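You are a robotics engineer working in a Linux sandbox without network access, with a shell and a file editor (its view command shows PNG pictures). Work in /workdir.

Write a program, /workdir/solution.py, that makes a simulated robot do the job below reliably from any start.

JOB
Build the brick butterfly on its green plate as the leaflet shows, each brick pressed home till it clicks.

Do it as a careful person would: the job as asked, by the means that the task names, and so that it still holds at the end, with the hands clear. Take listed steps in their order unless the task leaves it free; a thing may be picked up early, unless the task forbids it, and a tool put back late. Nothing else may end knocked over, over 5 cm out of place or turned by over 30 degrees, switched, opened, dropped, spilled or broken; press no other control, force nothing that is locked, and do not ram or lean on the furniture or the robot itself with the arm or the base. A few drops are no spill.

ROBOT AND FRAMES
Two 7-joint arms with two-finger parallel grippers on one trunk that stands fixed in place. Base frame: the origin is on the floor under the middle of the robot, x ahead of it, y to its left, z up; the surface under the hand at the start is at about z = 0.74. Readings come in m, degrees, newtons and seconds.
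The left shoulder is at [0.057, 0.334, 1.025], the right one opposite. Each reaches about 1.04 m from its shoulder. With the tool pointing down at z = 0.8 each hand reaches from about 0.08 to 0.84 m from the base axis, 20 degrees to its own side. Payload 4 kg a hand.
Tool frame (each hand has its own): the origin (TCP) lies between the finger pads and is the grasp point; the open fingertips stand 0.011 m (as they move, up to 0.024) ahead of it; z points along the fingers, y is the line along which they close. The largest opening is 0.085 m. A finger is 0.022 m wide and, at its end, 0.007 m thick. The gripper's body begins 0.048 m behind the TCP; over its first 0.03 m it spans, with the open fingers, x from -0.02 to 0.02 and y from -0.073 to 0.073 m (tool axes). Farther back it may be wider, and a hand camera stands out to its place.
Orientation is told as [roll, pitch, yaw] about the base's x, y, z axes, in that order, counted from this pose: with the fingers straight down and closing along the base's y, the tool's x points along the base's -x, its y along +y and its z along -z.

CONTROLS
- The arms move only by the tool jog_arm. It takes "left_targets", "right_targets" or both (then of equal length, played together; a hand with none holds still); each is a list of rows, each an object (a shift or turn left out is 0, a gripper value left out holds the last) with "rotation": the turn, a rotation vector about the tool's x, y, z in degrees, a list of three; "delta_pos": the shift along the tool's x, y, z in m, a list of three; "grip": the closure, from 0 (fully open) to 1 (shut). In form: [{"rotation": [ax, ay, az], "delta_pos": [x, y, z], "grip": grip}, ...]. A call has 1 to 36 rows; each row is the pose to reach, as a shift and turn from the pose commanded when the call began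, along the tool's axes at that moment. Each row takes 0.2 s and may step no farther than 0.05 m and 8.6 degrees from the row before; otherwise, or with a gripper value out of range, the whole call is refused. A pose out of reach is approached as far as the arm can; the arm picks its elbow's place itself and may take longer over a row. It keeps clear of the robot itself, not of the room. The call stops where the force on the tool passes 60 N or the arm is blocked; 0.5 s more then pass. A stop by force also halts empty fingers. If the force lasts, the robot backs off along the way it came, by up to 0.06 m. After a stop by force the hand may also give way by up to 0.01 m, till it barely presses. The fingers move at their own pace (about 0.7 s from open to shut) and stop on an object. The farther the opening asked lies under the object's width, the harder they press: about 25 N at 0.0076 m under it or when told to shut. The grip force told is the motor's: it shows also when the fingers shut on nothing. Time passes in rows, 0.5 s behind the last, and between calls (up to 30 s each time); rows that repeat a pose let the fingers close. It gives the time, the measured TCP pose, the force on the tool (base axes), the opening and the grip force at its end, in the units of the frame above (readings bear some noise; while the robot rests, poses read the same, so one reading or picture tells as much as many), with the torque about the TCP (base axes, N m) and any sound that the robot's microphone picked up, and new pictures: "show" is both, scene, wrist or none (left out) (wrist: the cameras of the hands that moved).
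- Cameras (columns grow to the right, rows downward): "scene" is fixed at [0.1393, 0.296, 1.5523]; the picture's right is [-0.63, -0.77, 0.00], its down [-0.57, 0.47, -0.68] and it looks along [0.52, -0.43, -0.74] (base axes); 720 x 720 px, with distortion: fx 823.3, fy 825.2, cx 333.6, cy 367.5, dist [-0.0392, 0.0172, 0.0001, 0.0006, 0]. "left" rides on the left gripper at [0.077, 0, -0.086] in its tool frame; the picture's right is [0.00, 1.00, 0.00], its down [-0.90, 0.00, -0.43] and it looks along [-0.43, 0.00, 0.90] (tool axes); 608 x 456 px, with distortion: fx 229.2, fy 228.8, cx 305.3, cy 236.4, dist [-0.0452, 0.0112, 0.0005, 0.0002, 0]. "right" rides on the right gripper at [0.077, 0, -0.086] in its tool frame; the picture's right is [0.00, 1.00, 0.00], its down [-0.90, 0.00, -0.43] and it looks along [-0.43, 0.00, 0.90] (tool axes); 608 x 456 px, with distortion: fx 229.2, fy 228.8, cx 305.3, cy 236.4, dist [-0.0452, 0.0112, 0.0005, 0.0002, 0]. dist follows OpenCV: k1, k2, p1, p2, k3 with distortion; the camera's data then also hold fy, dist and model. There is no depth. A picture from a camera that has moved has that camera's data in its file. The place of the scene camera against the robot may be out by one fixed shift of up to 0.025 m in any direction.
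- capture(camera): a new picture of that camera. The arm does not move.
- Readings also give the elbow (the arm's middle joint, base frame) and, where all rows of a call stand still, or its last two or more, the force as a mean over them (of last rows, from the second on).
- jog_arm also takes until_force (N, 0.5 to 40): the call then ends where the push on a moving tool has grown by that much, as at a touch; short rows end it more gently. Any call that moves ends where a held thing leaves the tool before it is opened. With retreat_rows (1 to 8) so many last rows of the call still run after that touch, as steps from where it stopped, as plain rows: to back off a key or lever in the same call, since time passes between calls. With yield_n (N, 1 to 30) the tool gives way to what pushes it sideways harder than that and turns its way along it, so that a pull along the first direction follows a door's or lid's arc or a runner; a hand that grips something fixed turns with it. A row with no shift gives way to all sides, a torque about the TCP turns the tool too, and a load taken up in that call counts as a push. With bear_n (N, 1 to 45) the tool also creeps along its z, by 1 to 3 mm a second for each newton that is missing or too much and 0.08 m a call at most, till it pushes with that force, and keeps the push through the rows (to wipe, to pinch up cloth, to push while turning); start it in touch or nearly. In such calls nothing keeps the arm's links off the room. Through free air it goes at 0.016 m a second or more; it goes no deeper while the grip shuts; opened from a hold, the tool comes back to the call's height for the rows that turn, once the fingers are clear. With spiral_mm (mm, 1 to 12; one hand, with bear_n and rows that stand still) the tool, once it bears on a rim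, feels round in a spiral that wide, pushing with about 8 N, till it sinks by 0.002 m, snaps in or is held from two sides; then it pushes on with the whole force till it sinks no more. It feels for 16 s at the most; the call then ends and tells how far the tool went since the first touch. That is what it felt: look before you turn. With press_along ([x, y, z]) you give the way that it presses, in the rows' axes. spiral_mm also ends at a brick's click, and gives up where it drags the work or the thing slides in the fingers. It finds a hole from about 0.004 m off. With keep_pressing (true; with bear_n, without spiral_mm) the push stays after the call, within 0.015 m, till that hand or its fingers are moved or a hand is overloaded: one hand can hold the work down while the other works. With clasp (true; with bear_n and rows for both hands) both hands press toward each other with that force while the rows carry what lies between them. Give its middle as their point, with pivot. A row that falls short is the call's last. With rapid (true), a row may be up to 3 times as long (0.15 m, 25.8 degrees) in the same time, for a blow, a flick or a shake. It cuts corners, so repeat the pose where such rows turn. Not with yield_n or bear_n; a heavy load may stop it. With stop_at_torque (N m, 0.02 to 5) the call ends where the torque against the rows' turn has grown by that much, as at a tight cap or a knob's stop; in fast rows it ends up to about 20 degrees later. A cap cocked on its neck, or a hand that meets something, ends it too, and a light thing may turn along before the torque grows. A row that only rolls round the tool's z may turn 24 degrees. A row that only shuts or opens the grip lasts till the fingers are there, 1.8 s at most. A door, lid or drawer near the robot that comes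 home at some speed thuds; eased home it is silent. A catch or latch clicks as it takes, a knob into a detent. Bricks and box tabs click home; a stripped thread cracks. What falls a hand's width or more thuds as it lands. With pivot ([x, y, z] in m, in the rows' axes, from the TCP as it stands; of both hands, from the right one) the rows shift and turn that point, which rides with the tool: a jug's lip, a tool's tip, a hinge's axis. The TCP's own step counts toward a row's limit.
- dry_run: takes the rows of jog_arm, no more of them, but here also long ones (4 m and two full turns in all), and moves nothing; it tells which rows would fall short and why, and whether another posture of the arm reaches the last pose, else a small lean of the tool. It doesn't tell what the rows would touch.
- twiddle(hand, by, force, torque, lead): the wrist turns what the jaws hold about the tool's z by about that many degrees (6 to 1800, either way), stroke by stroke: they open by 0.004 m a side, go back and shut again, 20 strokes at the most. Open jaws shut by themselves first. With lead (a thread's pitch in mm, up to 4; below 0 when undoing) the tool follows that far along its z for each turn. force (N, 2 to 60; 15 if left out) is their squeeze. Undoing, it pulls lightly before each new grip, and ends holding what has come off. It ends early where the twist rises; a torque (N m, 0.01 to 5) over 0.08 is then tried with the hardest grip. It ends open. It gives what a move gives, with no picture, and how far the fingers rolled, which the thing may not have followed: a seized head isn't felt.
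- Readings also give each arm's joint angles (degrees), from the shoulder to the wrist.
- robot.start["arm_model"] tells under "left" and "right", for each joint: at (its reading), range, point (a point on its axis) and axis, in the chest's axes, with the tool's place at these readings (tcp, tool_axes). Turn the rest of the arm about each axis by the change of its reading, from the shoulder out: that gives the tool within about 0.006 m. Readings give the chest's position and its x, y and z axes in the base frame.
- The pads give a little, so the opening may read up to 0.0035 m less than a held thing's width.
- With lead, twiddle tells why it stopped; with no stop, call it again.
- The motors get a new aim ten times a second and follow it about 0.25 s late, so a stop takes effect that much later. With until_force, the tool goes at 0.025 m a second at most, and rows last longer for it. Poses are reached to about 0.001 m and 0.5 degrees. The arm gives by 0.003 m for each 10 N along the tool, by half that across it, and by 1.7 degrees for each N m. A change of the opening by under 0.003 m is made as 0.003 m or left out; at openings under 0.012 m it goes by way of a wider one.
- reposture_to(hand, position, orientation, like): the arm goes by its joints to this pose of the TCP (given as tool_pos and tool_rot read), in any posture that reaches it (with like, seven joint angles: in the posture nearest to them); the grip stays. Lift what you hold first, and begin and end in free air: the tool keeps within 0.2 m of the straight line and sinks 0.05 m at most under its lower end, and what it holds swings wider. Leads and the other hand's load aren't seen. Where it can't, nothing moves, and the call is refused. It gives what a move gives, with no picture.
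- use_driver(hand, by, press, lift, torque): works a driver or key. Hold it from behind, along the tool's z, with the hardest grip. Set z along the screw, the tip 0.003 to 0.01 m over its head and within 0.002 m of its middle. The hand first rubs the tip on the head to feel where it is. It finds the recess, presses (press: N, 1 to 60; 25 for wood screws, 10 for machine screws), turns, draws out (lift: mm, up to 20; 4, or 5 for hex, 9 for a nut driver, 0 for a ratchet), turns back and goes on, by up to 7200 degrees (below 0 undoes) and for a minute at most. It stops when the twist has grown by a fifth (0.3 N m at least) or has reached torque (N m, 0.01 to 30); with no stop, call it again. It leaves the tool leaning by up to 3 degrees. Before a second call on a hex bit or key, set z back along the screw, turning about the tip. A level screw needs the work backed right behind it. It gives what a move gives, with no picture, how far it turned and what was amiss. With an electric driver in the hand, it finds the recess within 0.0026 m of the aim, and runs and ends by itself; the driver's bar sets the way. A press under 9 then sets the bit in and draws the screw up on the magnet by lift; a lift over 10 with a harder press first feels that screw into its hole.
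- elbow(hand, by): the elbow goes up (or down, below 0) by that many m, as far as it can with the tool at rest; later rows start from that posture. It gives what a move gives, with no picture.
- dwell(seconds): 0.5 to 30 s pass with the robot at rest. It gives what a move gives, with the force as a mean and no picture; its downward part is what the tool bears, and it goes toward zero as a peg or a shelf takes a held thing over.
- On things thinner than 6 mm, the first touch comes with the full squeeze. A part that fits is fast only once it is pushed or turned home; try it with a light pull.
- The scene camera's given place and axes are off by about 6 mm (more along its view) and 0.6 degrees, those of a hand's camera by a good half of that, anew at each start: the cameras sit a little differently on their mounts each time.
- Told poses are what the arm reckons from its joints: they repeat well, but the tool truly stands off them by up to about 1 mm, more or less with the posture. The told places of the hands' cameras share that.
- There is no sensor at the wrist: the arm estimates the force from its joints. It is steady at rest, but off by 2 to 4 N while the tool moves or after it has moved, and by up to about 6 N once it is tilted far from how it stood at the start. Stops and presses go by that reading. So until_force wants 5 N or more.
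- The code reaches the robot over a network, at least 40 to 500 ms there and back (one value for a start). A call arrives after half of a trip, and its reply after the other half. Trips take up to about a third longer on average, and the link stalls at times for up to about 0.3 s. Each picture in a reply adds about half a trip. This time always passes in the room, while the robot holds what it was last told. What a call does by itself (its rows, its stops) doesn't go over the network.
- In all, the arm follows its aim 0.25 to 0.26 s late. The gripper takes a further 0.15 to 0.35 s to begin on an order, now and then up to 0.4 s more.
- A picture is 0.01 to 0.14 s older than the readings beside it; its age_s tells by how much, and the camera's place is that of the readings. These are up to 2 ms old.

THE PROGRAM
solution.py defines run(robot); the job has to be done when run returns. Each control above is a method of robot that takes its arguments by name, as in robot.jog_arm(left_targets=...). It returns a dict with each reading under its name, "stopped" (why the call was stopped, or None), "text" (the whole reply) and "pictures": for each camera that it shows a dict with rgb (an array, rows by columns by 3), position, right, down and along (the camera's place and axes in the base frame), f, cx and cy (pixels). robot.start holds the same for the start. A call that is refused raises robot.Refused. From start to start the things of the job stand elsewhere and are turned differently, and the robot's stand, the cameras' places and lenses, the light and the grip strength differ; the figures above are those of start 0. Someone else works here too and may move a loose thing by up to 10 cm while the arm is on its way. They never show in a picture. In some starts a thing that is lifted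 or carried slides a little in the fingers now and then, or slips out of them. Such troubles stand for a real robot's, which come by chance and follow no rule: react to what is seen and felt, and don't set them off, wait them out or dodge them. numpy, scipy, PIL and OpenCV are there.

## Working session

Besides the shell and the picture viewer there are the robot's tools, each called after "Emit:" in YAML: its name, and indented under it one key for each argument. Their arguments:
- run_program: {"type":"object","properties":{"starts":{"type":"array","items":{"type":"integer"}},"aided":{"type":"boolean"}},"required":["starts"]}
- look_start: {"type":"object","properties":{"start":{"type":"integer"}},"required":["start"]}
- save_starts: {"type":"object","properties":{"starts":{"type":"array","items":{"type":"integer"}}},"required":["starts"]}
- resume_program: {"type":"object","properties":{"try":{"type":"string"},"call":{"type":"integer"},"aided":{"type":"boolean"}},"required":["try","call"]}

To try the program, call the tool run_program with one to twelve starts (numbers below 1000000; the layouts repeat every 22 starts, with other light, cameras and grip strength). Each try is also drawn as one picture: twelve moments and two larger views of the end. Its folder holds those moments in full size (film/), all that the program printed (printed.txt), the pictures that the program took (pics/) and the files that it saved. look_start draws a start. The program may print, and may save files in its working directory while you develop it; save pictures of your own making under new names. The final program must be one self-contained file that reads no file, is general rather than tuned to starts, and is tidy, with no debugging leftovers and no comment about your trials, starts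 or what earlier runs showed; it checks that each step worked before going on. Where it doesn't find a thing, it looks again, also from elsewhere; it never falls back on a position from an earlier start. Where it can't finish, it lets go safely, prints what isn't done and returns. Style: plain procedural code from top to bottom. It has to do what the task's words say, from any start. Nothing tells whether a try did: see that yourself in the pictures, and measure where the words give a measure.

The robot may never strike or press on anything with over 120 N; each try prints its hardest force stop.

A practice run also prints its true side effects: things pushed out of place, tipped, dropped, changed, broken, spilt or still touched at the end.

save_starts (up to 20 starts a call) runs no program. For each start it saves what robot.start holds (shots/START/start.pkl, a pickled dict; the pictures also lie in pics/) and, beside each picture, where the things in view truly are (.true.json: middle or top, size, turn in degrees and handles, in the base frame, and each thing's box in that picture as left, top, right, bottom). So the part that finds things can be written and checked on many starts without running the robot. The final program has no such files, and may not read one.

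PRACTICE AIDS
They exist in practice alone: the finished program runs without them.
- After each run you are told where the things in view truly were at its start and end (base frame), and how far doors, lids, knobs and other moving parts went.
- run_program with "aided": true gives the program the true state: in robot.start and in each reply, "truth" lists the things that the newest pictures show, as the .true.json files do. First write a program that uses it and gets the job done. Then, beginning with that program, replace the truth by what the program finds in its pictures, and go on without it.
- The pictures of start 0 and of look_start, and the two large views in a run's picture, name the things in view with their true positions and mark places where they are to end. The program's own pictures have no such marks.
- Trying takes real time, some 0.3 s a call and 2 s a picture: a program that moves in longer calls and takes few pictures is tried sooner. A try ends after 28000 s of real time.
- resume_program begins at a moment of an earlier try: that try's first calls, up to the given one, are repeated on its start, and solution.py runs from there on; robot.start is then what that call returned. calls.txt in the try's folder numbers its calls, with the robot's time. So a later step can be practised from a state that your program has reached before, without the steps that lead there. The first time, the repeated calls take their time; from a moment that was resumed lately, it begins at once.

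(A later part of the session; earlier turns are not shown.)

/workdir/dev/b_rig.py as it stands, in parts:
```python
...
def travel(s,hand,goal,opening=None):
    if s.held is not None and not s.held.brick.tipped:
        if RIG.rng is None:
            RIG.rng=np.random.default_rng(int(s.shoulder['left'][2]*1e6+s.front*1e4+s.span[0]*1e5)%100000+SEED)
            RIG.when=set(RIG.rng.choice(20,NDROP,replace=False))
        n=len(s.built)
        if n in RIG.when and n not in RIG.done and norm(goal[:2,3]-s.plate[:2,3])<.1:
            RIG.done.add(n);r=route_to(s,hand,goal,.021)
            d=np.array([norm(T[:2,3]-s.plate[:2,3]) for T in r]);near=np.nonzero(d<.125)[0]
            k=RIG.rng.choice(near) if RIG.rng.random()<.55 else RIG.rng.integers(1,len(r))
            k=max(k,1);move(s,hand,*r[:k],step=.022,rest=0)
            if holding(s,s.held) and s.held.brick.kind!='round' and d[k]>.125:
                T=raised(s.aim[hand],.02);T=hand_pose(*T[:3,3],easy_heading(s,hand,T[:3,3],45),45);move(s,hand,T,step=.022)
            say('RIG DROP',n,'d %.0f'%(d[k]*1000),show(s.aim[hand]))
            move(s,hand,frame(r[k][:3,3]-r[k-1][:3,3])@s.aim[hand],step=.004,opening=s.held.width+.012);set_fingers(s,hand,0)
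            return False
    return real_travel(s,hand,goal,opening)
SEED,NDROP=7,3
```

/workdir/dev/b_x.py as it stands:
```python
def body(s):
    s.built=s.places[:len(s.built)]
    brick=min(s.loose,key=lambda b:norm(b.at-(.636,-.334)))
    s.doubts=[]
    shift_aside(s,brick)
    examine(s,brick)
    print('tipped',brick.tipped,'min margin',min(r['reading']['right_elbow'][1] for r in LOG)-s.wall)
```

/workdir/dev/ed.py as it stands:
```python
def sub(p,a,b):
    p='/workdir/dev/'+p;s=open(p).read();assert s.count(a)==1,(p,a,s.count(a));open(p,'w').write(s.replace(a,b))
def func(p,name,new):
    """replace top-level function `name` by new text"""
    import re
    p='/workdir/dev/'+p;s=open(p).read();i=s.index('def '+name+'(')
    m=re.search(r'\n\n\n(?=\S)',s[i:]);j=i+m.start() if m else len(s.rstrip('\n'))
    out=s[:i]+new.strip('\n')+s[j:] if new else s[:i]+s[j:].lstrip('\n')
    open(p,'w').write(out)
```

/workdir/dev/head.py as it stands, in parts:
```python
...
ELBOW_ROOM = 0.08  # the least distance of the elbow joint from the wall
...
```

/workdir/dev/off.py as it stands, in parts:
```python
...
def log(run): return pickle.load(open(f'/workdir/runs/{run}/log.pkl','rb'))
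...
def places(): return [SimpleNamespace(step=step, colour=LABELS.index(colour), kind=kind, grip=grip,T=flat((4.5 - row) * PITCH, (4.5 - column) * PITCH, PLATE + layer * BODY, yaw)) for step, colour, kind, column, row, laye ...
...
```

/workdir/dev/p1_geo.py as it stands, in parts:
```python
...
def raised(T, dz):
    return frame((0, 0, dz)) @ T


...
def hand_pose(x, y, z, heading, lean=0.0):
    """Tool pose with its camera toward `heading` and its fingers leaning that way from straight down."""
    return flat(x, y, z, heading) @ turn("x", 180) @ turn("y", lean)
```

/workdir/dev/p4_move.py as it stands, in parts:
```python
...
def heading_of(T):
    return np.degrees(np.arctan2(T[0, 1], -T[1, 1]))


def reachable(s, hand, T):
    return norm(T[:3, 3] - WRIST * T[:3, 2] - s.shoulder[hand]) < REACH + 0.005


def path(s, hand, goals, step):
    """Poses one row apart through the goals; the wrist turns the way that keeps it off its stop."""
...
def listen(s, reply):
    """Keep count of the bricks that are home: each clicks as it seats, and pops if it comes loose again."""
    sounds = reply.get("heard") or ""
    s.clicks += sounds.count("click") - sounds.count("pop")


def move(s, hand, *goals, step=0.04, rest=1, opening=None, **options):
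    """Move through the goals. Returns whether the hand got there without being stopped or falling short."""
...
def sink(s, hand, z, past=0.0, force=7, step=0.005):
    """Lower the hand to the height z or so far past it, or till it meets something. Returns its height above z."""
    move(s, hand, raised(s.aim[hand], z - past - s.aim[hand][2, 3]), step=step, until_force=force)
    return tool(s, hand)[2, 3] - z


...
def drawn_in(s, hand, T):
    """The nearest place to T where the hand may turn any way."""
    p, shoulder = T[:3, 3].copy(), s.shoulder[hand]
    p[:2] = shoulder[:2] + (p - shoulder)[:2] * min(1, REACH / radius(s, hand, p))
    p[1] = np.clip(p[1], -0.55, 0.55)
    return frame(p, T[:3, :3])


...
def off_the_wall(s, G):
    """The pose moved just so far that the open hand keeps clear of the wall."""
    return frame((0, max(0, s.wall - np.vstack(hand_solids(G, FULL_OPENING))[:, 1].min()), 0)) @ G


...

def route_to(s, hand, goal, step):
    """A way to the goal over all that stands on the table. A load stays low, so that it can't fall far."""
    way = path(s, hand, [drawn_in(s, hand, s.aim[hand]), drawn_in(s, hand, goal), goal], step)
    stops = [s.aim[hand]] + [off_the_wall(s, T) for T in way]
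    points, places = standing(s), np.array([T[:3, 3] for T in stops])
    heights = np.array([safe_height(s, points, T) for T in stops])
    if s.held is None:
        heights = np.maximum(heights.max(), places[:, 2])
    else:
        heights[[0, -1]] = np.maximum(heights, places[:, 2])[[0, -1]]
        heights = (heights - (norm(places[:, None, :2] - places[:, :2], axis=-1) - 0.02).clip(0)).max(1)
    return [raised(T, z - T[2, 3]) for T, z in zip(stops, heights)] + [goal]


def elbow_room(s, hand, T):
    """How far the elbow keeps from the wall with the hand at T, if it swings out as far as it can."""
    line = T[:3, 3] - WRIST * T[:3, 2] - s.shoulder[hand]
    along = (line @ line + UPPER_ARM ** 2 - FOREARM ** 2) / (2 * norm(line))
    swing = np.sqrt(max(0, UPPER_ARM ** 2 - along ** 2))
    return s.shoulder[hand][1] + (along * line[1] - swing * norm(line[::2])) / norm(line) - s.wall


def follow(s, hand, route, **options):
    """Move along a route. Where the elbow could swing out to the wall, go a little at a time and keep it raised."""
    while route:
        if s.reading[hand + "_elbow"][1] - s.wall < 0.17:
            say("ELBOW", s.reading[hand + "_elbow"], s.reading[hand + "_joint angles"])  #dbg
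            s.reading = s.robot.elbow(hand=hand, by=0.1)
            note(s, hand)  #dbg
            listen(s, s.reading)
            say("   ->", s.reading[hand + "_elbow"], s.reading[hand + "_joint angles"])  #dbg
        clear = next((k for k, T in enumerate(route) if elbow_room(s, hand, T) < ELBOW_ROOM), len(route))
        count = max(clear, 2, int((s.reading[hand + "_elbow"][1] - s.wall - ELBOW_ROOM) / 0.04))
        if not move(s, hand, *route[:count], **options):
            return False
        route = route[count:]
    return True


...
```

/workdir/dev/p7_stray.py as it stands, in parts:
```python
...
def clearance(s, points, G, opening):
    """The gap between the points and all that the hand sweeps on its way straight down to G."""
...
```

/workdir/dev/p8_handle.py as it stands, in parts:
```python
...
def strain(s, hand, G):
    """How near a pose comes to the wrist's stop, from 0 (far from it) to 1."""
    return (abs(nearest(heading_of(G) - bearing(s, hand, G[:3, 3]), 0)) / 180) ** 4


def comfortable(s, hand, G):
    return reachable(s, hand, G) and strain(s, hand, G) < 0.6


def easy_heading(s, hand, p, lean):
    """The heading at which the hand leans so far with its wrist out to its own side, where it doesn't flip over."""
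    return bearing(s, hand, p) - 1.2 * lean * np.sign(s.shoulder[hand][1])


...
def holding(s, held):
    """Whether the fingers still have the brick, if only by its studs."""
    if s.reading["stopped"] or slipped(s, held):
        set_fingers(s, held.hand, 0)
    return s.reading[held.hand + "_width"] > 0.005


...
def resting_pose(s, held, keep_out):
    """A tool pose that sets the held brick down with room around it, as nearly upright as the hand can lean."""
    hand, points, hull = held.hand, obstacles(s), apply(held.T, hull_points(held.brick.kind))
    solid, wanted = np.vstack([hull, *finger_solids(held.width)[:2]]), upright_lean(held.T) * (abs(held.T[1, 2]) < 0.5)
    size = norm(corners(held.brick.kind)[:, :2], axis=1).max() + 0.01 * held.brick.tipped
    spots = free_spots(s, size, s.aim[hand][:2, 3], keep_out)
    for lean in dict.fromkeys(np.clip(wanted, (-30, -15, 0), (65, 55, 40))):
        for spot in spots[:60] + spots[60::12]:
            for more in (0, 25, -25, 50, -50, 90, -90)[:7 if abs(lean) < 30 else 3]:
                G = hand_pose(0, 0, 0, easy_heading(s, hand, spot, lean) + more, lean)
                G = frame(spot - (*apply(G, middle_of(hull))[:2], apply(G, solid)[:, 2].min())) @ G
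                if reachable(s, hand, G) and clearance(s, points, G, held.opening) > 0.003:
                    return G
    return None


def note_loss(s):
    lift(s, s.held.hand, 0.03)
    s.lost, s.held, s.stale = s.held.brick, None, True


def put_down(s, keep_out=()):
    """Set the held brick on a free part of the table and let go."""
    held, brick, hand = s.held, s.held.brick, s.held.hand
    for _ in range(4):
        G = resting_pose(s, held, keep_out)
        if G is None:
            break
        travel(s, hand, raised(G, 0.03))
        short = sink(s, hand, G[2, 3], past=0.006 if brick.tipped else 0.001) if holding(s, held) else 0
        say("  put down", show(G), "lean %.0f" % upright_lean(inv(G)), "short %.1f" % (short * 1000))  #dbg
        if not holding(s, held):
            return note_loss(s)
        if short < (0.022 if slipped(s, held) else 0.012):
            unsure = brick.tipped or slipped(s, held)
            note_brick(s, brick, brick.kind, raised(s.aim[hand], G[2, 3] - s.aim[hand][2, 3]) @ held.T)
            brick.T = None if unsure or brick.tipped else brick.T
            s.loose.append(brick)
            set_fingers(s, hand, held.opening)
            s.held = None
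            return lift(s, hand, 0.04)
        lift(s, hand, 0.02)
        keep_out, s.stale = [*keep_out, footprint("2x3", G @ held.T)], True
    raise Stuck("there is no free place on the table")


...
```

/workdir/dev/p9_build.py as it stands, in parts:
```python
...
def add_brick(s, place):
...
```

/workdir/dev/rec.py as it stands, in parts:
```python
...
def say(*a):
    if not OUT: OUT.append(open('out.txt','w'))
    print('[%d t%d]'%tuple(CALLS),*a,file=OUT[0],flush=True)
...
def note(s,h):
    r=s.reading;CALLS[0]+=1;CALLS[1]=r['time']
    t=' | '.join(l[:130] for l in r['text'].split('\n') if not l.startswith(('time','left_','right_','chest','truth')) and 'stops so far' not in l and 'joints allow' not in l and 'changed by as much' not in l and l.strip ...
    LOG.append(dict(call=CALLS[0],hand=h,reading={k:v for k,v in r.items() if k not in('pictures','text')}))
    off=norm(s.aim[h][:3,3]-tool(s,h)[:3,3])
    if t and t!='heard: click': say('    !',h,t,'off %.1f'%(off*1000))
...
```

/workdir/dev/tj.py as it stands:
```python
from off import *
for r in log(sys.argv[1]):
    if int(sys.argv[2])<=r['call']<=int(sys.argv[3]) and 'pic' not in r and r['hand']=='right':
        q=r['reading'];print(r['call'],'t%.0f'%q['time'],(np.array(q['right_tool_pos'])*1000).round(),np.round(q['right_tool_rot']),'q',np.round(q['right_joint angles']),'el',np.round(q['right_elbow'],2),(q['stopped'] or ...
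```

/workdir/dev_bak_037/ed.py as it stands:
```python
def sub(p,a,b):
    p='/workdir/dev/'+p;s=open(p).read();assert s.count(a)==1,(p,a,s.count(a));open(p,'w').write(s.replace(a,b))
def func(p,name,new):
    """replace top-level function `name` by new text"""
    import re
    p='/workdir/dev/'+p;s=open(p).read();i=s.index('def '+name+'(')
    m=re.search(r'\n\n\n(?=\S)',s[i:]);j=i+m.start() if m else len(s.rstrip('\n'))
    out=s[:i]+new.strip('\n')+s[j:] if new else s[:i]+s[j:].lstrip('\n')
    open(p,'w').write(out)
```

```bash
cd /workdir/dev && python - <<'E'
from ed import *
import re
t=open('p4_move.py').read()
a=t.index('def elbow_room');b=t.index('def follow');room=t[a:b];t=t[:a]+t[b:]
t=t.replace('def route_to(',room+'''def swings_out(s, hand, T):
    """Whether the hand leans so far, and so near to the wall, that the elbow could be thrown against it."""
    return T[2, 2] > -np.cos(np.radians(32)) and elbow_room(s, hand, T) < ELBOW_ROOM


def route_to(''')
open('p4_move.py','w').write(t)
sub('p4_move.py','''    way = path(s, hand, [drawn_in(s, hand, s.aim[hand]), drawn_in(s, hand, goal), goal], step)
    stops = [s.aim[hand]] + [off_the_wall(s, T) for T in way]
''','''    ends = [drawn_in(s, hand, T) for T in (s.aim[hand], goal)]
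    if any(swings_out(s, hand, T) for T in path(s, hand, ends, step)):
        ends = [hand_pose(*T[:3, 3], heading_of(T)) for T in ends]
        say("UPRIGHT ROUTE")  #dbg
    stops = [s.aim[hand]] + [off_the_wall(s, T) for T in path(s, hand, ends + [goal], step)]
''')
func('p4_move.py','follow','''def follow(s, hand, route, **options):
    """Move along a route. Where the elbow could swing out to the wall, go a little at a time and keep it raised."""
    while route:
        clear = next((k for k, T in enumerate(route) if elbow_room(s, hand, T) < ELBOW_ROOM), len(route))
        if clear < min(2, len(route)) and s.reading[hand + "_elbow"][1] - s.wall < 2 * ELBOW_ROOM:
            say("ELBOW", s.reading[hand + "_elbow"], s.reading[hand + "_joint angles"])  #dbg
            s.reading = s.robot.elbow(hand=hand, by=0.1)
            note(s, hand)  #dbg
            listen(s, s.reading)
            say("   ->", s.reading[hand + "_elbow"], s.reading[hand + "_joint angles"])  #dbg
        count = max(clear, 2, int((s.reading[hand + "_elbow"][1] - s.wall - ELBOW_ROOM) / 0.04))
        if not move(s, hand, *route[:count], **options):
            return False
        route = route[count:]
    return True
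''')
sub('p8_handle.py','    return reachable(s, hand, G) and strain(s, hand, G) < 0.6','    return reachable(s, hand, G) and not swings_out(s, hand, G) and strain(s, hand, G) < 0.6')
sub('p8_handle.py','if reachable(s, hand, G) and clearance(s, points, G, held.opening) > 0.003:','if comfortable(s, hand, G) and clearance(s, points, G, held.opening) > 0.003:')
E
sed -n '/^def resting_pose/,/^def note_loss/p' p8_handle.py; python build.py resume 037_start120 380 b_x.py
```

```text
def resting_pose(s, held, keep_out):
    """A tool pose that sets the held brick down with room around it, as nearly upright as the hand can lean."""
    hand, points, hull = held.hand, obstacles(s), apply(held.T, hull_points(held.brick.kind))
    solid, wanted = np.vstack([hull, *finger_solids(held.width)[:2]]), upright_lean(held.T) * (abs(held.T[1, 2]) < 0.5)
    size = norm(corners(held.brick.kind)[:, :2], axis=1).max() + 0.01 * held.brick.tipped
    spots = free_spots(s, size, s.aim[hand][:2, 3], keep_out)
    for lean in dict.fromkeys(np.clip(wanted, (-30, -15, 0), (65, 55, 40))):
        for spot in spots[:60] + spots[60::12]:
            for more in (0, 25, -25, 50, -50, 90, -90)[:7 if abs(lean) < 30 else 3]:
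                G = hand_pose(0, 0, 0, easy_heading(s, hand, spot, lean) + more, lean)
                G = frame(spot - (*apply(G, middle_of(hull))[:2], apply(G, solid)[:, 2].min())) @ G
                if comfortable(s, hand, G) and clearance(s, points, G, held.opening) > 0.003:
                    return G
    return None


def note_loss(s):
1871 lines
```

Emit:
resume_program:
  try: "037_start120"
  call: 380

```text
start 120: the program ran to its end; ended at 832 s after 25 calls; force stops 0; side effects: none; picture: runs/039_start120/film.png
truly, at the start (base frame, m): green base plate middle [0.743, -0.084, 0.745], turned -106.0 degrees; black two-by-three brick middle [0.855, 0.069, 0.752], turned 24.0 degrees; black two-by-three brick middle [0.619, -0.271, 0.752], turned -95.0 degrees; purple two-by-three brick middle [0.556, 0.101, 0.752], turned 71.0 degrees; purple two-by-three brick middle [0.847, 0.208, 0.752], turned -15.0 degrees; orange two-by-two brick middle [0.68, -0.552, 0.752], turned -142.0 degrees; orange two-by-two brick middle [0.877, -0.269, 0.752], turned 0.0 degrees; purple two-by-three brick middle [0.774, -0.425, 0.752], turned 11.0 degrees; purple two-by-three brick middle [0.709, 0.094, 0.752], turned 68.0 degrees; orange two-by-two sloped brick middle [0.605, -0.072, 0.752], turned 175.0 degrees; orange two-by-two sloped brick middle [0.756, 0.302, 0.752], turned -71.0 degrees; pink two-by-two brick middle [0.682, -0.49, 0.752], turned -45.0 degrees; pink two-by-two brick middle [0.575, 0.194, 0.752], turned 80.0 degrees; black two-by-two sloped brick middle [0.522, -0.316, 0.752], turned 169.0 degrees; yellow two-by-two brick middle [0.711, -0.281, 0.752], turned -87.0 degrees; black two-by-two brick middle [0.655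, 0.311, 0.752], turned 126.0 degrees
truly, at the end (base frame, m): green base plate middle [0.614, -0.082, 0.745], turned -105.0 degrees; black two-by-three brick middle [0.591, -0.076, 0.758], turned -15.0 degrees; black two-by-three brick middle [0.637, -0.088, 0.758], turned 165.0 degrees; purple two-by-three brick middle [0.64, -0.048, 0.758], turned 75.0 degrees; purple two-by-three brick middle [0.847, 0.208, 0.752], turned -15.0 degrees; orange two-by-two brick middle [0.592, -0.043, 0.758], turned -105.0 degrees; orange two-by-two brick middle [0.771, -0.15, 0.752], turned -119.0 degrees; purple two-by-three brick middle [0.619, -0.125, 0.758], turned 75.0 degrees; purple two-by-three brick middle [0.709, 0.094, 0.752], turned 68.0 degrees; orange two-by-two sloped brick middle [0.531, -0.239, 0.752], turned -169.0 degrees; orange two-by-two sloped brick middle [0.756, 0.302, 0.752], turned -71.0 degrees; pink two-by-two brick middle [0.682, -0.49, 0.752], turned -45.0 degrees; pink two-by-two brick middle [0.575, 0.194, 0.752], turned 80.0 degrees; black two-by-two sloped brick middle [0.522, -0.316, 0.752], turned 169.0 degrees; yellow two-by-two brick middle [0.711, -0.281, 0.752], turned -87.0 degrees; black two-by-two brick middle [0.655, 0.311, 0.752], turned 126.0 degrees
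tipped False min margin 0.12099999999999977
```

```bash
cd /workdir && cut -c1-200 runs/039_start120/out.txt; cd dev; python tj.py 039_start120 392 420
```

```text
[383 t787]   identify orange | slope [ 634.7 -330.4  739.5 -128.2] sc 4.4 cov 8.6 sh 0.29 st [7 7] | 2x2 [ 634.9 -330.5  739.    52.3] sc 4.3 cov 10.8 sh 0.30 st [1 0 8 6]
[393 t801]   study orange ['2x2'] [ 636.23 -333.87  764.82] 4
[393 t801]   make out orange | 2x2 [ 637. -332.  756.] up [0.6 0.8 0. ] sc 38.4 sh 0.72 | 2x2 [ 637. -332.  756.] up [0.6 0.8 0. ] sc 38.3 sh 0.72
[393 t801] ferry orange 2x2 [ 0.64 -0.33] TIPPED ('right', '-30', '0.048 0.89')
[397 t815]   pick right [ 640.62 -327.23  768.87  180.     30.     53.37] short -0.4 width 0.0316 of 0.0316 34.5
[400 t824]   put down [ 764.59 -162.68  760.84  180.    -59.81   61.26] lean 60 short 0.8
[405 t832]   identify orange | 2x2 [ 772.3 -148.9  740.7   61.4] sc 9.1 cov 11.3 sh 1.00 st [25 24 25 23] | slope [ 772.4 -149.   740.3   60.7] sc 6.3 cov 11.1 sh 0.83 st [25 24]
392 t802 [ 559. -401.  814.] [  -0.    0. -180.] q [-21.  43. -21.  92.  19.  48.  -7.] el [ 0.33 -0.44  1.33] 
394 t809 [ 580. -383.  822.] [  -0.   -7. -167.] q [-17.  49. -23.  79.  21.  64.   3.] el [ 0.36 -0.43  1.3 ] 
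395 t811 [ 641. -327.  804.] [   0.  -30. -126.] q [  5.  70. -20.  42.  36.  96.  33.] el [ 0.45 -0.3   1.17] 
396 t813 [ 641. -327.  768.] [   0.  -30. -126.] q [  5.  72. -19.  43.  36.  93.  32.] el [ 0.46 -0.3   1.16] 
397 t815 [ 641. -327.  769.] [   0.  -30. -126.] q [  5.  72. -19.  43.  36.  93.  32.] el [ 0.46 -0.3   1.16] 
398 t816 [ 641. -327.  782.] [   0.  -30. -126.] q [  4.  71. -21.  42.  38.  94.  32.] el [ 0.46 -0.3   1.16] 
399 t822 [ 764. -162.  790.] [   0.   60. -119.] q [-35.  88. -69.  74.  23.  24.  69.] el [ 0.4  -0.58  1.04] 
400 t824 [ 765. -163.  762.] [   0.   60. -119.] q [-35.  92. -69.  73.  24.  24.  71.] el [ 0.4  -0.58  1.02] ght hand): the force on the tool changed
401 t825 [ 765. -163.  762.] [   0.   60. -119.] q [-35.  92. -69.  73.  24.  24.  71.] el [ 0.4  -0.58  1.02] 
402 t827 [ 765. -163.  762.] [   0.   60. -119.] q [-35.  92. -69.  73.  24.  24.  71.] el [ 0.4  -0.58  1.02] 
403 t828 [ 764. -163.  802.] [   0.   60. -119.] q [-35.  87. -69.  74.  23.  24.  69.] el [ 0.4  -0.58  1.05] 
404 t832 [ 736. -160.  809.] [   0.   15. -166.] q [13. 55. -1. 65.  2. 45. -1.] el [ 0.4  -0.26  1.27] 
```

```bash
cd /workdir/dev && python - <<'E'
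from ed import *
sub('p8_handle.py','''        short = sink(s, hand, G[2, 3], past=0.006 if brick.tipped else 0.001) if holding(s, held) else 0
''','''        there = holding(s, held) and norm((s.aim[hand] - G)[:2, 3]) < 0.01
        short = sink(s, hand, G[2, 3], past=0.006 if brick.tipped else 0.001) if there else np.inf
''')
E
cat > b_x.py <<'E'
def body(s):
    s.built=s.places[:len(s.built)]
    note_loss(s)
    add_brick(s,s.places[len(s.built)])
    print('built',len(s.built),s.clicks,'min margin',min(r['reading']['right_elbow'][1] for r in LOG)-s.wall)
E
python build.py resume 037_start100 340 b_x.py
```

```text
1870 lines
```

Emit:
resume_program:
  try: "037_start100"
  call: 340

```text
start 100: the program ran to its end; ended at 771 s after 73 calls; force stops 0; side effects: none; picture: runs/040_start100/film.png
truly, at the start (base frame, m): green base plate middle [0.702, -0.341, 0.745], turned -168.0 degrees; black two-by-three brick middle [0.784, -0.103, 0.752], turned -110.0 degrees; black two-by-three brick middle [0.811, -0.62, 0.752], turned 53.0 degrees; purple two-by-three brick middle [0.55, -0.062, 0.752], turned -31.0 degrees; purple two-by-three brick middle [0.709, -0.05, 0.752], turned -27.0 degrees; orange two-by-two brick middle [0.893, -0.479, 0.752], turned -132.0 degrees; orange two-by-two brick middle [0.55, -0.321, 0.752], turned -131.0 degrees; purple two-by-three brick middle [0.59, -0.491, 0.752], turned -7.0 degrees; purple two-by-three brick middle [0.549, 0.027, 0.752], turned 80.0 degrees; orange two-by-two sloped brick middle [0.693, -0.48, 0.752], turned 63.0 degrees; orange two-by-two sloped brick middle [0.737, -0.177, 0.752], turned 109.0 degrees; pink two-by-two brick middle [0.702, -0.555, 0.752], turned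 -107.0 degrees; pink two-by-two brick middle [0.784, 0.067, 0.752], turned 34.0 degrees; black two-by-two sloped brick middle [0.578, -0.682, 0.752], turned -179.0 degrees; yellow two-by-two brick middle [0.536, -0.417, 0.752], turned 99.0 degrees; black two-by-two brick middle [0.687, 0.042, 0.752], turned -122.0 degrees
truly, at the end (base frame, m): green base plate middle [0.684, -0.34, 0.745], turned -168.0 degrees; black two-by-three brick middle [0.708, -0.335, 0.758], turned 12.0 degrees; black two-by-three brick middle [0.661, -0.345, 0.758], turned -168.0 degrees; purple two-by-three brick middle [0.708, -0.376, 0.758], turned -78.0 degrees; purple two-by-three brick middle [0.743, -0.385, 0.758], turned -78.0 degrees; orange two-by-two brick middle [0.659, -0.378, 0.758], turned -168.0 degrees; orange two-by-two brick middle [0.646, -0.316, 0.758], turned -168.0 degrees; purple two-by-three brick middle [0.692, -0.298, 0.758], turned -78.0 degrees; purple two-by-three brick middle [0.72, -0.276, 0.758], turned 102.0 degrees; orange two-by-two sloped brick middle [0.646, -0.316, 0.777], turned 102.0 degrees; orange two-by-two sloped brick middle [0.659, -0.378, 0.777], turned -78.0 degrees; pink two-by-two brick middle [0.706, -0.287, 0.777], turned -78.0 degrees; pink two-by-two brick middle [0.784, 0.067, 0.752], turned 34.0 degrees; black two-by-two sloped brick middle [0.578, -0.682, 0.752], turned -179.0 degrees; yellow two-by-two brick middle [0.536, -0.417, 0.752], turned 99.0 degrees; black two-by-two brick middle [0.687, 0.042, 0.752], turned -122.0 degrees
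built 11 11 min margin 0.3627999999999999
```

```bash
cd /workdir/dev && cat sumry.py; cat > elb.py <<'E'
"""elb.py NNN: arm contacts, elbow margin, guard use"""
from off import *
import re
for d in sorted(glob.glob(f'/workdir/runs/{sys.argv[1]}_*')):
    t=open(d+'/out.txt').read();w=float(re.findall(r'wall (-[\d.]+)',t)[-1])
    m=min((r['reading']['right_elbow'][1]-w,r['call']) for r in log(d.split('/')[-1]))
    print(d.split('/')[-1],'wall',w,'margin %.3f @%d'%m,*['%s %d'%(k,t.count(k)) for k in('leant','ELBOW','UPRIGHT','UNWIND','out of reach','passed its limit','RIG')],open(d+'/printed.txt').read().strip()[-60:])
E
python - <<'E'
from ed import *
sub('b_rig.py','T=hand_pose(*T[:3,3],easy_heading(s,hand,T[:3,3],45),45);move(s,hand,T,step=.022)','T=hand_pose(*T[:3,3],easy_heading(s,hand,T[:3,3],45),45);swings_out(s,hand,T) or move(s,hand,T,step=.022)')
sub('b_rig.py','SEED,NDROP=7,3','SEED,NDROP=8,3')
sub('b_rig.py','RIG.rng.random()<.55','RIG.rng.random()<.35')
E
python build.py with b_rig.py
```

```text
import sys,glob,re
pat=r'RIG|result (?!home|None)|    !|TIPPED|UNWIND|AGAIN|make out|search plate|NOTE'+(r'| miss|ON TOP' if '-m' in sys.argv else '')
for d in sorted(glob.glob(f'/workdir/runs/{sys.argv[1]}_*'),key=lambda d:int(d.split('start')[1])):
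    L=open(d+'/out.txt').read().split('\n');T='\n'.join(L)
    print('##',d.split('/')[-1],open(d+'/printed.txt').read().strip()[-150:].replace('\n',' | '),'| surveys',T.count('] survey'),'ferries',T.count('] ferry'),'miss',T.count(' miss'),'lost',T.count('left the tool'),'calls',L[-2].split(']')[0])
    cur='';n=0
    for l in L:
        if '=====' in l: cur=l.split('===== ')[1].split()[0]
        elif re.search(pat,l) and '-q' not in sys.argv:
            n+=1
            if n<=16: print('  ',cur,re.sub(r' t\d+\]',']',re.sub(' +',' ',l))[:125])
    if n>16: print('   ...',n-16,'more')
1877 lines
```

Emit:
run_program:
  starts: [129,131,140,142,151,153,162,164]

```text
start 129: the program ran to its end; ended at 2198 s after 1014 calls; force stops 0; side effects: none; picture: runs/041_start129/film.png
truly, at the start (base frame, m): green base plate middle [0.703, -0.122, 0.745], turned -170.0 degrees; black two-by-three brick middle [0.616, 0.152, 0.752], turned 106.0 degrees; black two-by-three brick middle [0.729, -0.351, 0.752], turned 129.0 degrees; purple two-by-three brick middle [0.73, 0.11, 0.752], turned -113.0 degrees; purple two-by-three brick middle [0.636, 0.023, 0.752], turned 162.0 degrees; orange two-by-two brick middle [0.784, -0.253, 0.752], turned 161.0 degrees; orange two-by-two brick middle [0.664, -0.295, 0.752], turned 23.0 degrees; purple two-by-three brick middle [0.57, -0.034, 0.752], turned 80.0 degrees; purple two-by-three brick middle [0.845, 0.246, 0.752], turned -43.0 degrees; orange two-by-two sloped brick middle [0.568, -0.195, 0.752], turned -35.0 degrees; orange two-by-two sloped brick middle [0.831, 0.009, 0.752], turned -26.0 degrees; pink two-by-two brick middle [0.645, -0.38, 0.752], turned -100.0 degrees; pink two-by-two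 brick middle [0.775, 0.407, 0.752], turned 30.0 degrees; black two-by-two sloped brick middle [0.559, -0.511, 0.752], turned 6.0 degrees; yellow two-by-two brick middle [0.594, -0.614, 0.752], turned -170.0 degrees; black two-by-two brick middle [0.572, 0.268, 0.752], turned 55.0 degrees
truly, at the end (base frame, m): green base plate middle [0.666, -0.139, 0.745], turned -168.0 degrees; black two-by-three brick middle [0.643, -0.143, 0.758], turned -168.0 degrees; black two-by-three brick middle [0.69, -0.134, 0.758], turned -168.0 degrees; purple two-by-three brick middle [0.724, -0.184, 0.758], turned -78.0 degrees; purple two-by-three brick middle [0.69, -0.174, 0.758], turned 102.0 degrees; orange two-by-two brick middle [0.641, -0.176, 0.758], turned -78.0 degrees; orange two-by-two brick middle [0.628, -0.114, 0.758], turned 102.0 degrees; purple two-by-three brick middle [0.674, -0.096, 0.758], turned 102.0 degrees; purple two-by-three brick middle [0.702, -0.074, 0.758], turned -78.0 degrees; orange two-by-two sloped brick middle [0.628, -0.114, 0.777], turned 102.0 degrees; orange two-by-two sloped brick middle [0.641, -0.176, 0.777], turned -78.0 degrees; pink two-by-two brick middle [0.688, -0.085, 0.777], turned -78.0 degrees; pink two-by-two brick middle [0.707, -0.179, 0.777], turned -78.0 degrees; black two-by-two sloped brick middle [0.697, -0.132, 0.797], turned -168.0 degrees; yellow two-by-two brick middle [0.666, -0.138, 0.777], turned -168.0 degrees; black two-by-two brick middle [0.698, -0.132, 0.777], turned 12.0 degrees
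Not done: 1 bricks are still missing, because a red brick lies where the fingers can't take it.

start 131: the program ran to its end; ended at 1696 s after 921 calls; force stops 0; side effects: none; picture: runs/041_start131/film.png
truly, at the start (base frame, m): green base plate middle [0.678, -0.14, 0.745], turned 57.0 degrees; black two-by-three brick middle [0.564, 0.289, 0.752], turned 134.0 degrees; black two-by-three brick middle [0.655, 0.096, 0.752], turned 39.0 degrees; purple two-by-three brick middle [0.734, 0.301, 0.752], turned 61.0 degrees; purple two-by-three brick middle [0.576, 0.095, 0.752], turned 33.0 degrees; orange two-by-two brick middle [0.868, -0.218, 0.752], turned 101.0 degrees; orange two-by-two brick middle [0.736, -0.399, 0.752], turned 97.0 degrees; purple two-by-three brick middle [0.82, -0.434, 0.752], turned -88.0 degrees; purple two-by-three brick middle [0.717, 0.182, 0.752], turned -85.0 degrees; orange two-by-two sloped brick middle [0.638, -0.391, 0.752], turned 138.0 degrees; orange two-by-two sloped brick middle [0.836, 0.083, 0.752], turned -19.0 degrees; pink two-by-two brick middle [0.674, -0.63, 0.752], turned 113.0 degrees; pink two-by-two brick middle [0.601, 0.219, 0.752], turned 38.0 degrees; black two-by-two sloped brick middle [0.538, -0.396, 0.752], turned 65.0 degrees; yellow two-by-two brick middle [0.75, 0.058, 0.752], turned 136.0 degrees; black two-by-two brick middle [0.527, -0.142, 0.752], turned 176.0 degrees
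truly, at the end (base frame, m): green base plate middle [0.652, -0.182, 0.745], turned 56.0 degrees; black two-by-three brick middle [0.632, -0.168, 0.758], turned 146.0 degrees; purple two-by-three brick middle [0.688, -0.157, 0.758], turned 57.0 degrees; orange two-by-two brick middle [0.608, -0.191, 0.758], turned 147.0 degrees; orange two-by-two brick middle [0.643, -0.137, 0.758], turned 147.0 degrees; purple two-by-three brick middle [0.644, -0.224, 0.758], turned 57.0 degrees; purple two-by-three brick middle [0.723, -0.161, 0.758], turned -124.0 degrees; orange two-by-two sloped brick middle [0.643, -0.137, 0.777], turned 57.0 degrees; orange two-by-two sloped brick middle [0.608, -0.191, 0.777], turned -123.0 degrees; pink two-by-two brick middle [0.706, -0.159, 0.777], turned -33.0 degrees; pink two-by-two brick middle [0.653, -0.239, 0.777], turned -34.0 degrees; black two-by-two sloped brick middle [0.626, -0.164, 0.778], turned 146.0 degrees; yellow two-by-two brick middle [0.652, -0.181, 0.777], turned 57.0 degrees; black two-by-two brick middle [0.679, -0.199, 0.777], turned 146.0 degrees; white round brick middle [0.717, -0.157, 0.797], turned 35.0 degrees; white round brick middle [0.655, -0.25, 0.797], turned -129.0 degrees
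The butterfly is built.

start 140: the program ran to its end; ended at 1785 s after 864 calls; force stops 0; side effects: none; picture: runs/041_start140/film.png
truly, at the start (base frame, m): green base plate middle [0.743, -0.171, 0.745], turned 8.0 degrees; black two-by-three brick middle [0.641, 0.07, 0.752], turned -1.0 degrees; black two-by-three brick middle [0.73, -0.413, 0.752], turned -17.0 degrees; purple two-by-three brick middle [0.578, -0.079, 0.752], turned -56.0 degrees; purple two-by-three brick middle [0.746, 0.166, 0.752], turned -92.0 degrees; orange two-by-two brick middle [0.571, -0.313, 0.752], turned 2.0 degrees; orange two-by-two brick middle [0.669, -0.474, 0.752], turned 143.0 degrees; purple two-by-three brick middle [0.577, -0.383, 0.752], turned -94.0 degrees; purple two-by-three brick middle [0.543, 0.188, 0.752], turned 38.0 degrees; orange two-by-two sloped brick middle [0.687, -0.61, 0.752], turned -70.0 degrees; orange two-by-two sloped brick middle [0.537, 0.063, 0.752], turned -99.0 degrees; pink two-by-two brick middle [0.566, -0.468, 0.752], turned -124.0 degrees; pink two-by-two brick middle [0.739, -0.044, 0.752], turned 2.0 degrees; black two-by-two sloped brick middle [0.591, -0.53, 0.752], turned 30.0 degrees; yellow two-by-two brick middle [0.553, -0.223, 0.752], turned -128.0 degrees; black two-by-two brick middle [0.879, 0.019, 0.752], turned 174.0 degrees
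truly, at the end (base frame, m): green base plate middle [0.675, -0.19, 0.745], turned 8.0 degrees; black two-by-three brick middle [0.652, -0.194, 0.758], turned 8.0 degrees; purple two-by-three brick middle [0.697, -0.228, 0.758], turned 98.0 degrees; purple two-by-three brick middle [0.731, -0.239, 0.758], turned -82.0 degrees; orange two-by-two brick middle [0.639, -0.163, 0.758], turned 98.0 degrees; orange two-by-two brick middle [0.648, -0.227, 0.758], turned -82.0 degrees; purple two-by-three brick middle [0.685, -0.149, 0.758], turned 98.0 degrees; purple two-by-three brick middle [0.715, -0.128, 0.758], turned 98.0 degrees; orange two-by-two sloped brick middle [0.648, -0.227, 0.777], turned -82.0 degrees; orange two-by-two sloped brick middle [0.639, -0.164, 0.777], turned 99.0 degrees; pink two-by-two brick middle [0.7, -0.138, 0.777], turned -82.0 degrees; pink two-by-two brick middle [0.714, -0.233, 0.777], turned 8.0 degrees; black two-by-two sloped brick middle [0.644, -0.195, 0.777], turned -172.0 degrees; yellow two-by-two brick middle [0.675, -0.191, 0.777], turned -172.0 degrees; black two-by-two brick middle [0.707, -0.186, 0.777], turned -82.0 degrees; white round brick middle [0.707, -0.129, 0.797], turned 26.0 degrees
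The butterfly is built.

start 142: the program ran to its end; ended at 1531 s after 823 calls; force stops 0; side effects: none; picture: runs/041_start142/film.png
truly, at the start (base frame, m): green base plate middle [0.742, -0.084, 0.745], turned -106.0 degrees; black two-by-three brick middle [0.855, 0.068, 0.752], turned 24.0 degrees; black two-by-three brick middle [0.619, -0.272, 0.752], turned -95.0 degrees; purple two-by-three brick middle [0.556, 0.101, 0.752], turned 71.0 degrees; purple two-by-three brick middle [0.848, 0.207, 0.752], turned -15.0 degrees; orange two-by-two brick middle [0.68, -0.552, 0.752], turned -142.0 degrees; orange two-by-two brick middle [0.877, -0.269, 0.752], turned -1.0 degrees; purple two-by-three brick middle [0.774, -0.425, 0.752], turned 11.0 degrees; purple two-by-three brick middle [0.709, 0.094, 0.752], turned 68.0 degrees; orange two-by-two sloped brick middle [0.605, -0.072, 0.752], turned 175.0 degrees; orange two-by-two sloped brick middle [0.756, 0.302, 0.752], turned -71.0 degrees; pink two-by-two brick middle [0.682, -0.491, 0.752], turned -45.0 degrees; pink two-by-two brick middle [0.575, 0.194, 0.752], turned 80.0 degrees; black two-by-two sloped brick middle [0.522, -0.316, 0.752], turned 169.0 degrees; yellow two-by-two brick middle [0.71, -0.281, 0.752], turned -87.0 degrees; black two-by-two brick middle [0.655, 0.311, 0.752], turned 126.0 degrees
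truly, at the end (base frame, m): green base plate middle [0.625, -0.083, 0.745], turned -104.0 degrees; black two-by-three brick middle [0.601, -0.077, 0.758], turned -14.0 degrees; purple two-by-three brick middle [0.65, -0.048, 0.758], turned 76.0 degrees; orange two-by-two brick middle [0.602, -0.044, 0.758], turned -14.0 degrees; orange two-by-two brick middle [0.586, -0.106, 0.758], turned 76.0 degrees; purple two-by-three brick middle [0.63, -0.126, 0.758], turned 75.0 degrees; purple two-by-three brick middle [0.685, -0.041, 0.758], turned 76.0 degrees; orange two-by-two sloped brick middle [0.602, -0.044, 0.777], turned 76.0 degrees; orange two-by-two sloped brick middle [0.586, -0.106, 0.777], turned -104.0 degrees; pink two-by-two brick middle [0.668, -0.045, 0.778], turned -14.0 degrees; pink two-by-two brick middle [0.644, -0.138, 0.777], turned -14.0 degrees; black two-by-two sloped brick middle [0.594, -0.075, 0.777], turned 166.0 degrees; yellow two-by-two brick middle [0.625, -0.083, 0.777], turned -104.0 degrees; black two-by-two brick middle [0.656, -0.091, 0.777], turned -15.0 degrees; white round brick middle [0.677, -0.039, 0.797], turned 157.0 degrees; white round brick middle [0.649, -0.147, 0.797], turned -173.0 degrees
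The butterfly is built.

start 151: the program ran to its end; ended at 1690 s after 862 calls; force stops 0; side effects: none; picture: runs/041_start151/film.png
truly, at the start (base frame, m): green base plate middle [0.703, -0.122, 0.745], turned -170.0 degrees; black two-by-three brick middle [0.616, 0.151, 0.752], turned 106.0 degrees; black two-by-three brick middle [0.729, -0.351, 0.752], turned 129.0 degrees; purple two-by-three brick middle [0.73, 0.11, 0.752], turned -113.0 degrees; purple two-by-three brick middle [0.636, 0.023, 0.752], turned 162.0 degrees; orange two-by-two brick middle [0.784, -0.253, 0.752], turned 161.0 degrees; orange two-by-two brick middle [0.664, -0.295, 0.752], turned 23.0 degrees; purple two-by-three brick middle [0.57, -0.035, 0.752], turned 80.0 degrees; purple two-by-three brick middle [0.845, 0.246, 0.752], turned -44.0 degrees; orange two-by-two sloped brick middle [0.568, -0.195, 0.752], turned -35.0 degrees; orange two-by-two sloped brick middle [0.831, 0.009, 0.752], turned -26.0 degrees; pink two-by-two brick middle [0.644, -0.38, 0.752], turned -100.0 degrees; pink two-by-two brick middle [0.775, 0.407, 0.752], turned 30.0 degrees; black two-by-two sloped brick middle [0.559, -0.511, 0.752], turned 6.0 degrees; yellow two-by-two brick middle [0.594, -0.614, 0.752], turned -170.0 degrees; black two-by-two brick middle [0.572, 0.268, 0.752], turned 55.0 degrees
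truly, at the end (base frame, m): green base plate middle [0.663, -0.14, 0.745], turned -171.0 degrees; black two-by-three brick middle [0.639, -0.144, 0.758], turned -171.0 degrees; purple two-by-three brick middle [0.701, -0.077, 0.758], turned -81.0 degrees; purple two-by-three brick middle [0.685, -0.177, 0.758], turned -81.0 degrees; orange two-by-two brick middle [0.636, -0.176, 0.758], turned -81.0 degrees; orange two-by-two brick middle [0.626, -0.113, 0.758], turned 99.0 degrees; purple two-by-three brick middle [0.672, -0.098, 0.758], turned 99.0 degrees; purple two-by-three brick middle [0.719, -0.187, 0.758], turned -81.0 degrees; orange two-by-two sloped brick middle [0.626, -0.113, 0.777], turned 99.0 degrees; orange two-by-two sloped brick middle [0.636, -0.176, 0.777], turned -81.0 degrees; pink two-by-two brick middle [0.687, -0.087, 0.777], turned -81.0 degrees; pink two-by-two brick middle [0.702, -0.182, 0.777], turned -81.0 degrees; black two-by-two sloped brick middle [0.631, -0.145, 0.777], turned -171.0 degrees; yellow two-by-two brick middle [0.663, -0.14, 0.777], turned -171.0 degrees; black two-by-two brick middle [0.694, -0.135, 0.777], turned 9.0 degrees; white round brick middle [0.711, -0.189, 0.797], turned 155.0 degrees
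The butterfly is built.

start 153: the program ran to its end; ended at 1605 s after 861 calls; force stops 0; side effects: none; picture: runs/041_start153/film.png
truly, at the start (base frame, m): green base plate middle [0.678, -0.14, 0.745], turned 57.0 degrees; black two-by-three brick middle [0.564, 0.289, 0.752], turned 134.0 degrees; black two-by-three brick middle [0.655, 0.096, 0.752], turned 39.0 degrees; purple two-by-three brick middle [0.734, 0.301, 0.752], turned 61.0 degrees; purple two-by-three brick middle [0.576, 0.095, 0.752], turned 33.0 degrees; orange two-by-two brick middle [0.868, -0.218, 0.752], turned 101.0 degrees; orange two-by-two brick middle [0.736, -0.399, 0.752], turned 97.0 degrees; purple two-by-three brick middle [0.82, -0.433, 0.752], turned -88.0 degrees; purple two-by-three brick middle [0.717, 0.182, 0.752], turned -85.0 degrees; orange two-by-two sloped brick middle [0.638, -0.391, 0.752], turned 138.0 degrees; orange two-by-two sloped brick middle [0.836, 0.083, 0.752], turned -19.0 degrees; pink two-by-two brick middle [0.675, -0.63, 0.752], turned 113.0 degrees; pink two-by-two brick middle [0.601, 0.219, 0.752], turned 38.0 degrees; black two-by-two sloped brick middle [0.538, -0.395, 0.752], turned 65.0 degrees; yellow two-by-two brick middle [0.75, 0.058, 0.752], turned 136.0 degrees; black two-by-two brick middle [0.527, -0.142, 0.752], turned 176.0 degrees
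truly, at the end (base frame, m): green base plate middle [0.656, -0.174, 0.745], turned 57.0 degrees; black two-by-three brick middle [0.636, -0.161, 0.758], turned 147.0 degrees; black two-by-three brick middle [0.677, -0.187, 0.758], turned -33.0 degrees; purple two-by-three brick middle [0.666, -0.247, 0.758], turned 57.0 degrees; purple two-by-three brick middle [0.692, -0.149, 0.758], turned 57.0 degrees; orange two-by-two brick middle [0.612, -0.184, 0.758], turned 147.0 degrees; orange two-by-two brick middle [0.647, -0.13, 0.758], turned 147.0 degrees; purple two-by-three brick middle [0.648, -0.217, 0.758], turned 57.0 degrees; purple two-by-three brick middle [0.727, -0.153, 0.758], turned -123.0 degrees; orange two-by-two sloped brick middle [0.647, -0.13, 0.777], turned 57.0 degrees; orange two-by-two sloped brick middle [0.612, -0.184, 0.777], turned -123.0 degrees; pink two-by-two brick middle [0.709, -0.151, 0.777], turned -33.0 degrees; pink two-by-two brick middle [0.657, -0.232, 0.777], turned -33.0 degrees; black two-by-two sloped brick middle [0.63, -0.157, 0.777], turned 147.0 degrees; yellow two-by-two brick middle [0.656, -0.174, 0.777], turned 57.0 degrees; black two-by-two brick middle [0.683, -0.192, 0.777], turned 147.0 degrees
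The butterfly is built.

start 162: the program ran to its end; ended at 1511 s after 819 calls; force stops 0; side effects: none; picture: runs/041_start162/film.png
truly, at the start (base frame, m): green base plate middle [0.743, -0.171, 0.745], turned 8.0 degrees; black two-by-three brick middle [0.641, 0.07, 0.752], turned -1.0 degrees; black two-by-three brick middle [0.73, -0.413, 0.752], turned -17.0 degrees; purple two-by-three brick middle [0.578, -0.079, 0.752], turned -56.0 degrees; purple two-by-three brick middle [0.746, 0.166, 0.752], turned -92.0 degrees; orange two-by-two brick middle [0.571, -0.313, 0.752], turned 2.0 degrees; orange two-by-two brick middle [0.669, -0.474, 0.752], turned 143.0 degrees; purple two-by-three brick middle [0.577, -0.383, 0.752], turned -94.0 degrees; purple two-by-three brick middle [0.543, 0.188, 0.752], turned 38.0 degrees; orange two-by-two sloped brick middle [0.687, -0.61, 0.752], turned -70.0 degrees; orange two-by-two sloped brick middle [0.537, 0.063, 0.752], turned -99.0 degrees; pink two-by-two brick middle [0.566, -0.468, 0.752], turned -124.0 degrees; pink two-by-two brick middle [0.739, -0.044, 0.752], turned 2.0 degrees; black two-by-two sloped brick middle [0.591, -0.53, 0.752], turned 30.0 degrees; yellow two-by-two brick middle [0.553, -0.223, 0.752], turned -128.0 degrees; black two-by-two brick middle [0.879, 0.019, 0.752], turned 174.0 degrees
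truly, at the end (base frame, m): green base plate middle [0.679, -0.189, 0.745], turned 8.0 degrees; orange two-by-two brick middle [0.643, -0.162, 0.758], turned 98.0 degrees; purple two-by-three brick middle [0.689, -0.148, 0.758], turned 98.0 degrees; purple two-by-three brick middle [0.719, -0.128, 0.758], turned 98.0 degrees; pink two-by-two brick middle [0.704, -0.138, 0.777], turned -82.0 degrees; red round brick middle [0.719, -0.192, 0.816], turned -15.0 degrees
The butterfly is built.

start 164: the program ran to its end; ended at 1786 s after 831 calls; force stops 0; side effects: none; picture: runs/041_start164/film.png
truly, at the start (base frame, m): green base plate middle [0.742, -0.084, 0.745], turned -106.0 degrees; black two-by-three brick middle [0.855, 0.068, 0.752], turned 24.0 degrees; black two-by-three brick middle [0.619, -0.272, 0.752], turned -95.0 degrees; purple two-by-three brick middle [0.556, 0.101, 0.752], turned 71.0 degrees; purple two-by-three brick middle [0.848, 0.207, 0.752], turned -15.0 degrees; orange two-by-two brick middle [0.68, -0.552, 0.752], turned -142.0 degrees; orange two-by-two brick middle [0.877, -0.269, 0.752], turned -1.0 degrees; purple two-by-three brick middle [0.774, -0.425, 0.752], turned 11.0 degrees; purple two-by-three brick middle [0.709, 0.094, 0.752], turned 68.0 degrees; orange two-by-two sloped brick middle [0.605, -0.072, 0.752], turned 175.0 degrees; orange two-by-two sloped brick middle [0.756, 0.302, 0.752], turned -71.0 degrees; pink two-by-two brick middle [0.682, -0.491, 0.752], turned -45.0 degrees; pink two-by-two brick middle [0.575, 0.194, 0.752], turned 80.0 degrees; black two-by-two sloped brick middle [0.522, -0.316, 0.752], turned 169.0 degrees; yellow two-by-two brick middle [0.71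, -0.281, 0.752], turned -87.0 degrees; black two-by-two brick middle [0.655, 0.311, 0.752], turned 126.0 degrees
truly, at the end (base frame, m): green base plate middle [0.613, -0.082, 0.745], turned -104.0 degrees; black two-by-three brick middle [0.589, -0.076, 0.758], turned 166.0 degrees; black two-by-three brick middle [0.636, -0.088, 0.758], turned 166.0 degrees; purple two-by-three brick middle [0.638, -0.048, 0.758], turned 76.0 degrees; purple two-by-three brick middle [0.645, -0.148, 0.758], turned -104.0 degrees; orange two-by-two brick middle [0.59, -0.043, 0.758], turned -105.0 degrees; orange two-by-two brick middle [0.574, -0.105, 0.758], turned 76.0 degrees; purple two-by-three brick middle [0.618, -0.125, 0.758], turned 76.0 degrees; purple two-by-three brick middle [0.673, -0.04, 0.758], turned 76.0 degrees; orange two-by-two sloped brick middle [0.59, -0.043, 0.777], turned 75.0 degrees; orange two-by-two sloped brick middle [0.574, -0.105, 0.777], turned -104.0 degrees; pink two-by-two brick middle [0.656, -0.044, 0.777], turned -14.0 degrees; pink two-by-two brick middle [0.632, -0.137, 0.777], turned -14.0 degrees; black two-by-two sloped brick middle [0.582, -0.074, 0.777], turned 166.0 degrees; yellow two-by-two brick middle [0.613, -0.082, 0.777], turned -104.0 degrees; black two-by-two brick middle [0.644, -0.09, 0.777], turned -14.0 degrees
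Not done: 4 bricks are still missing, because a white brick can't be found.
```

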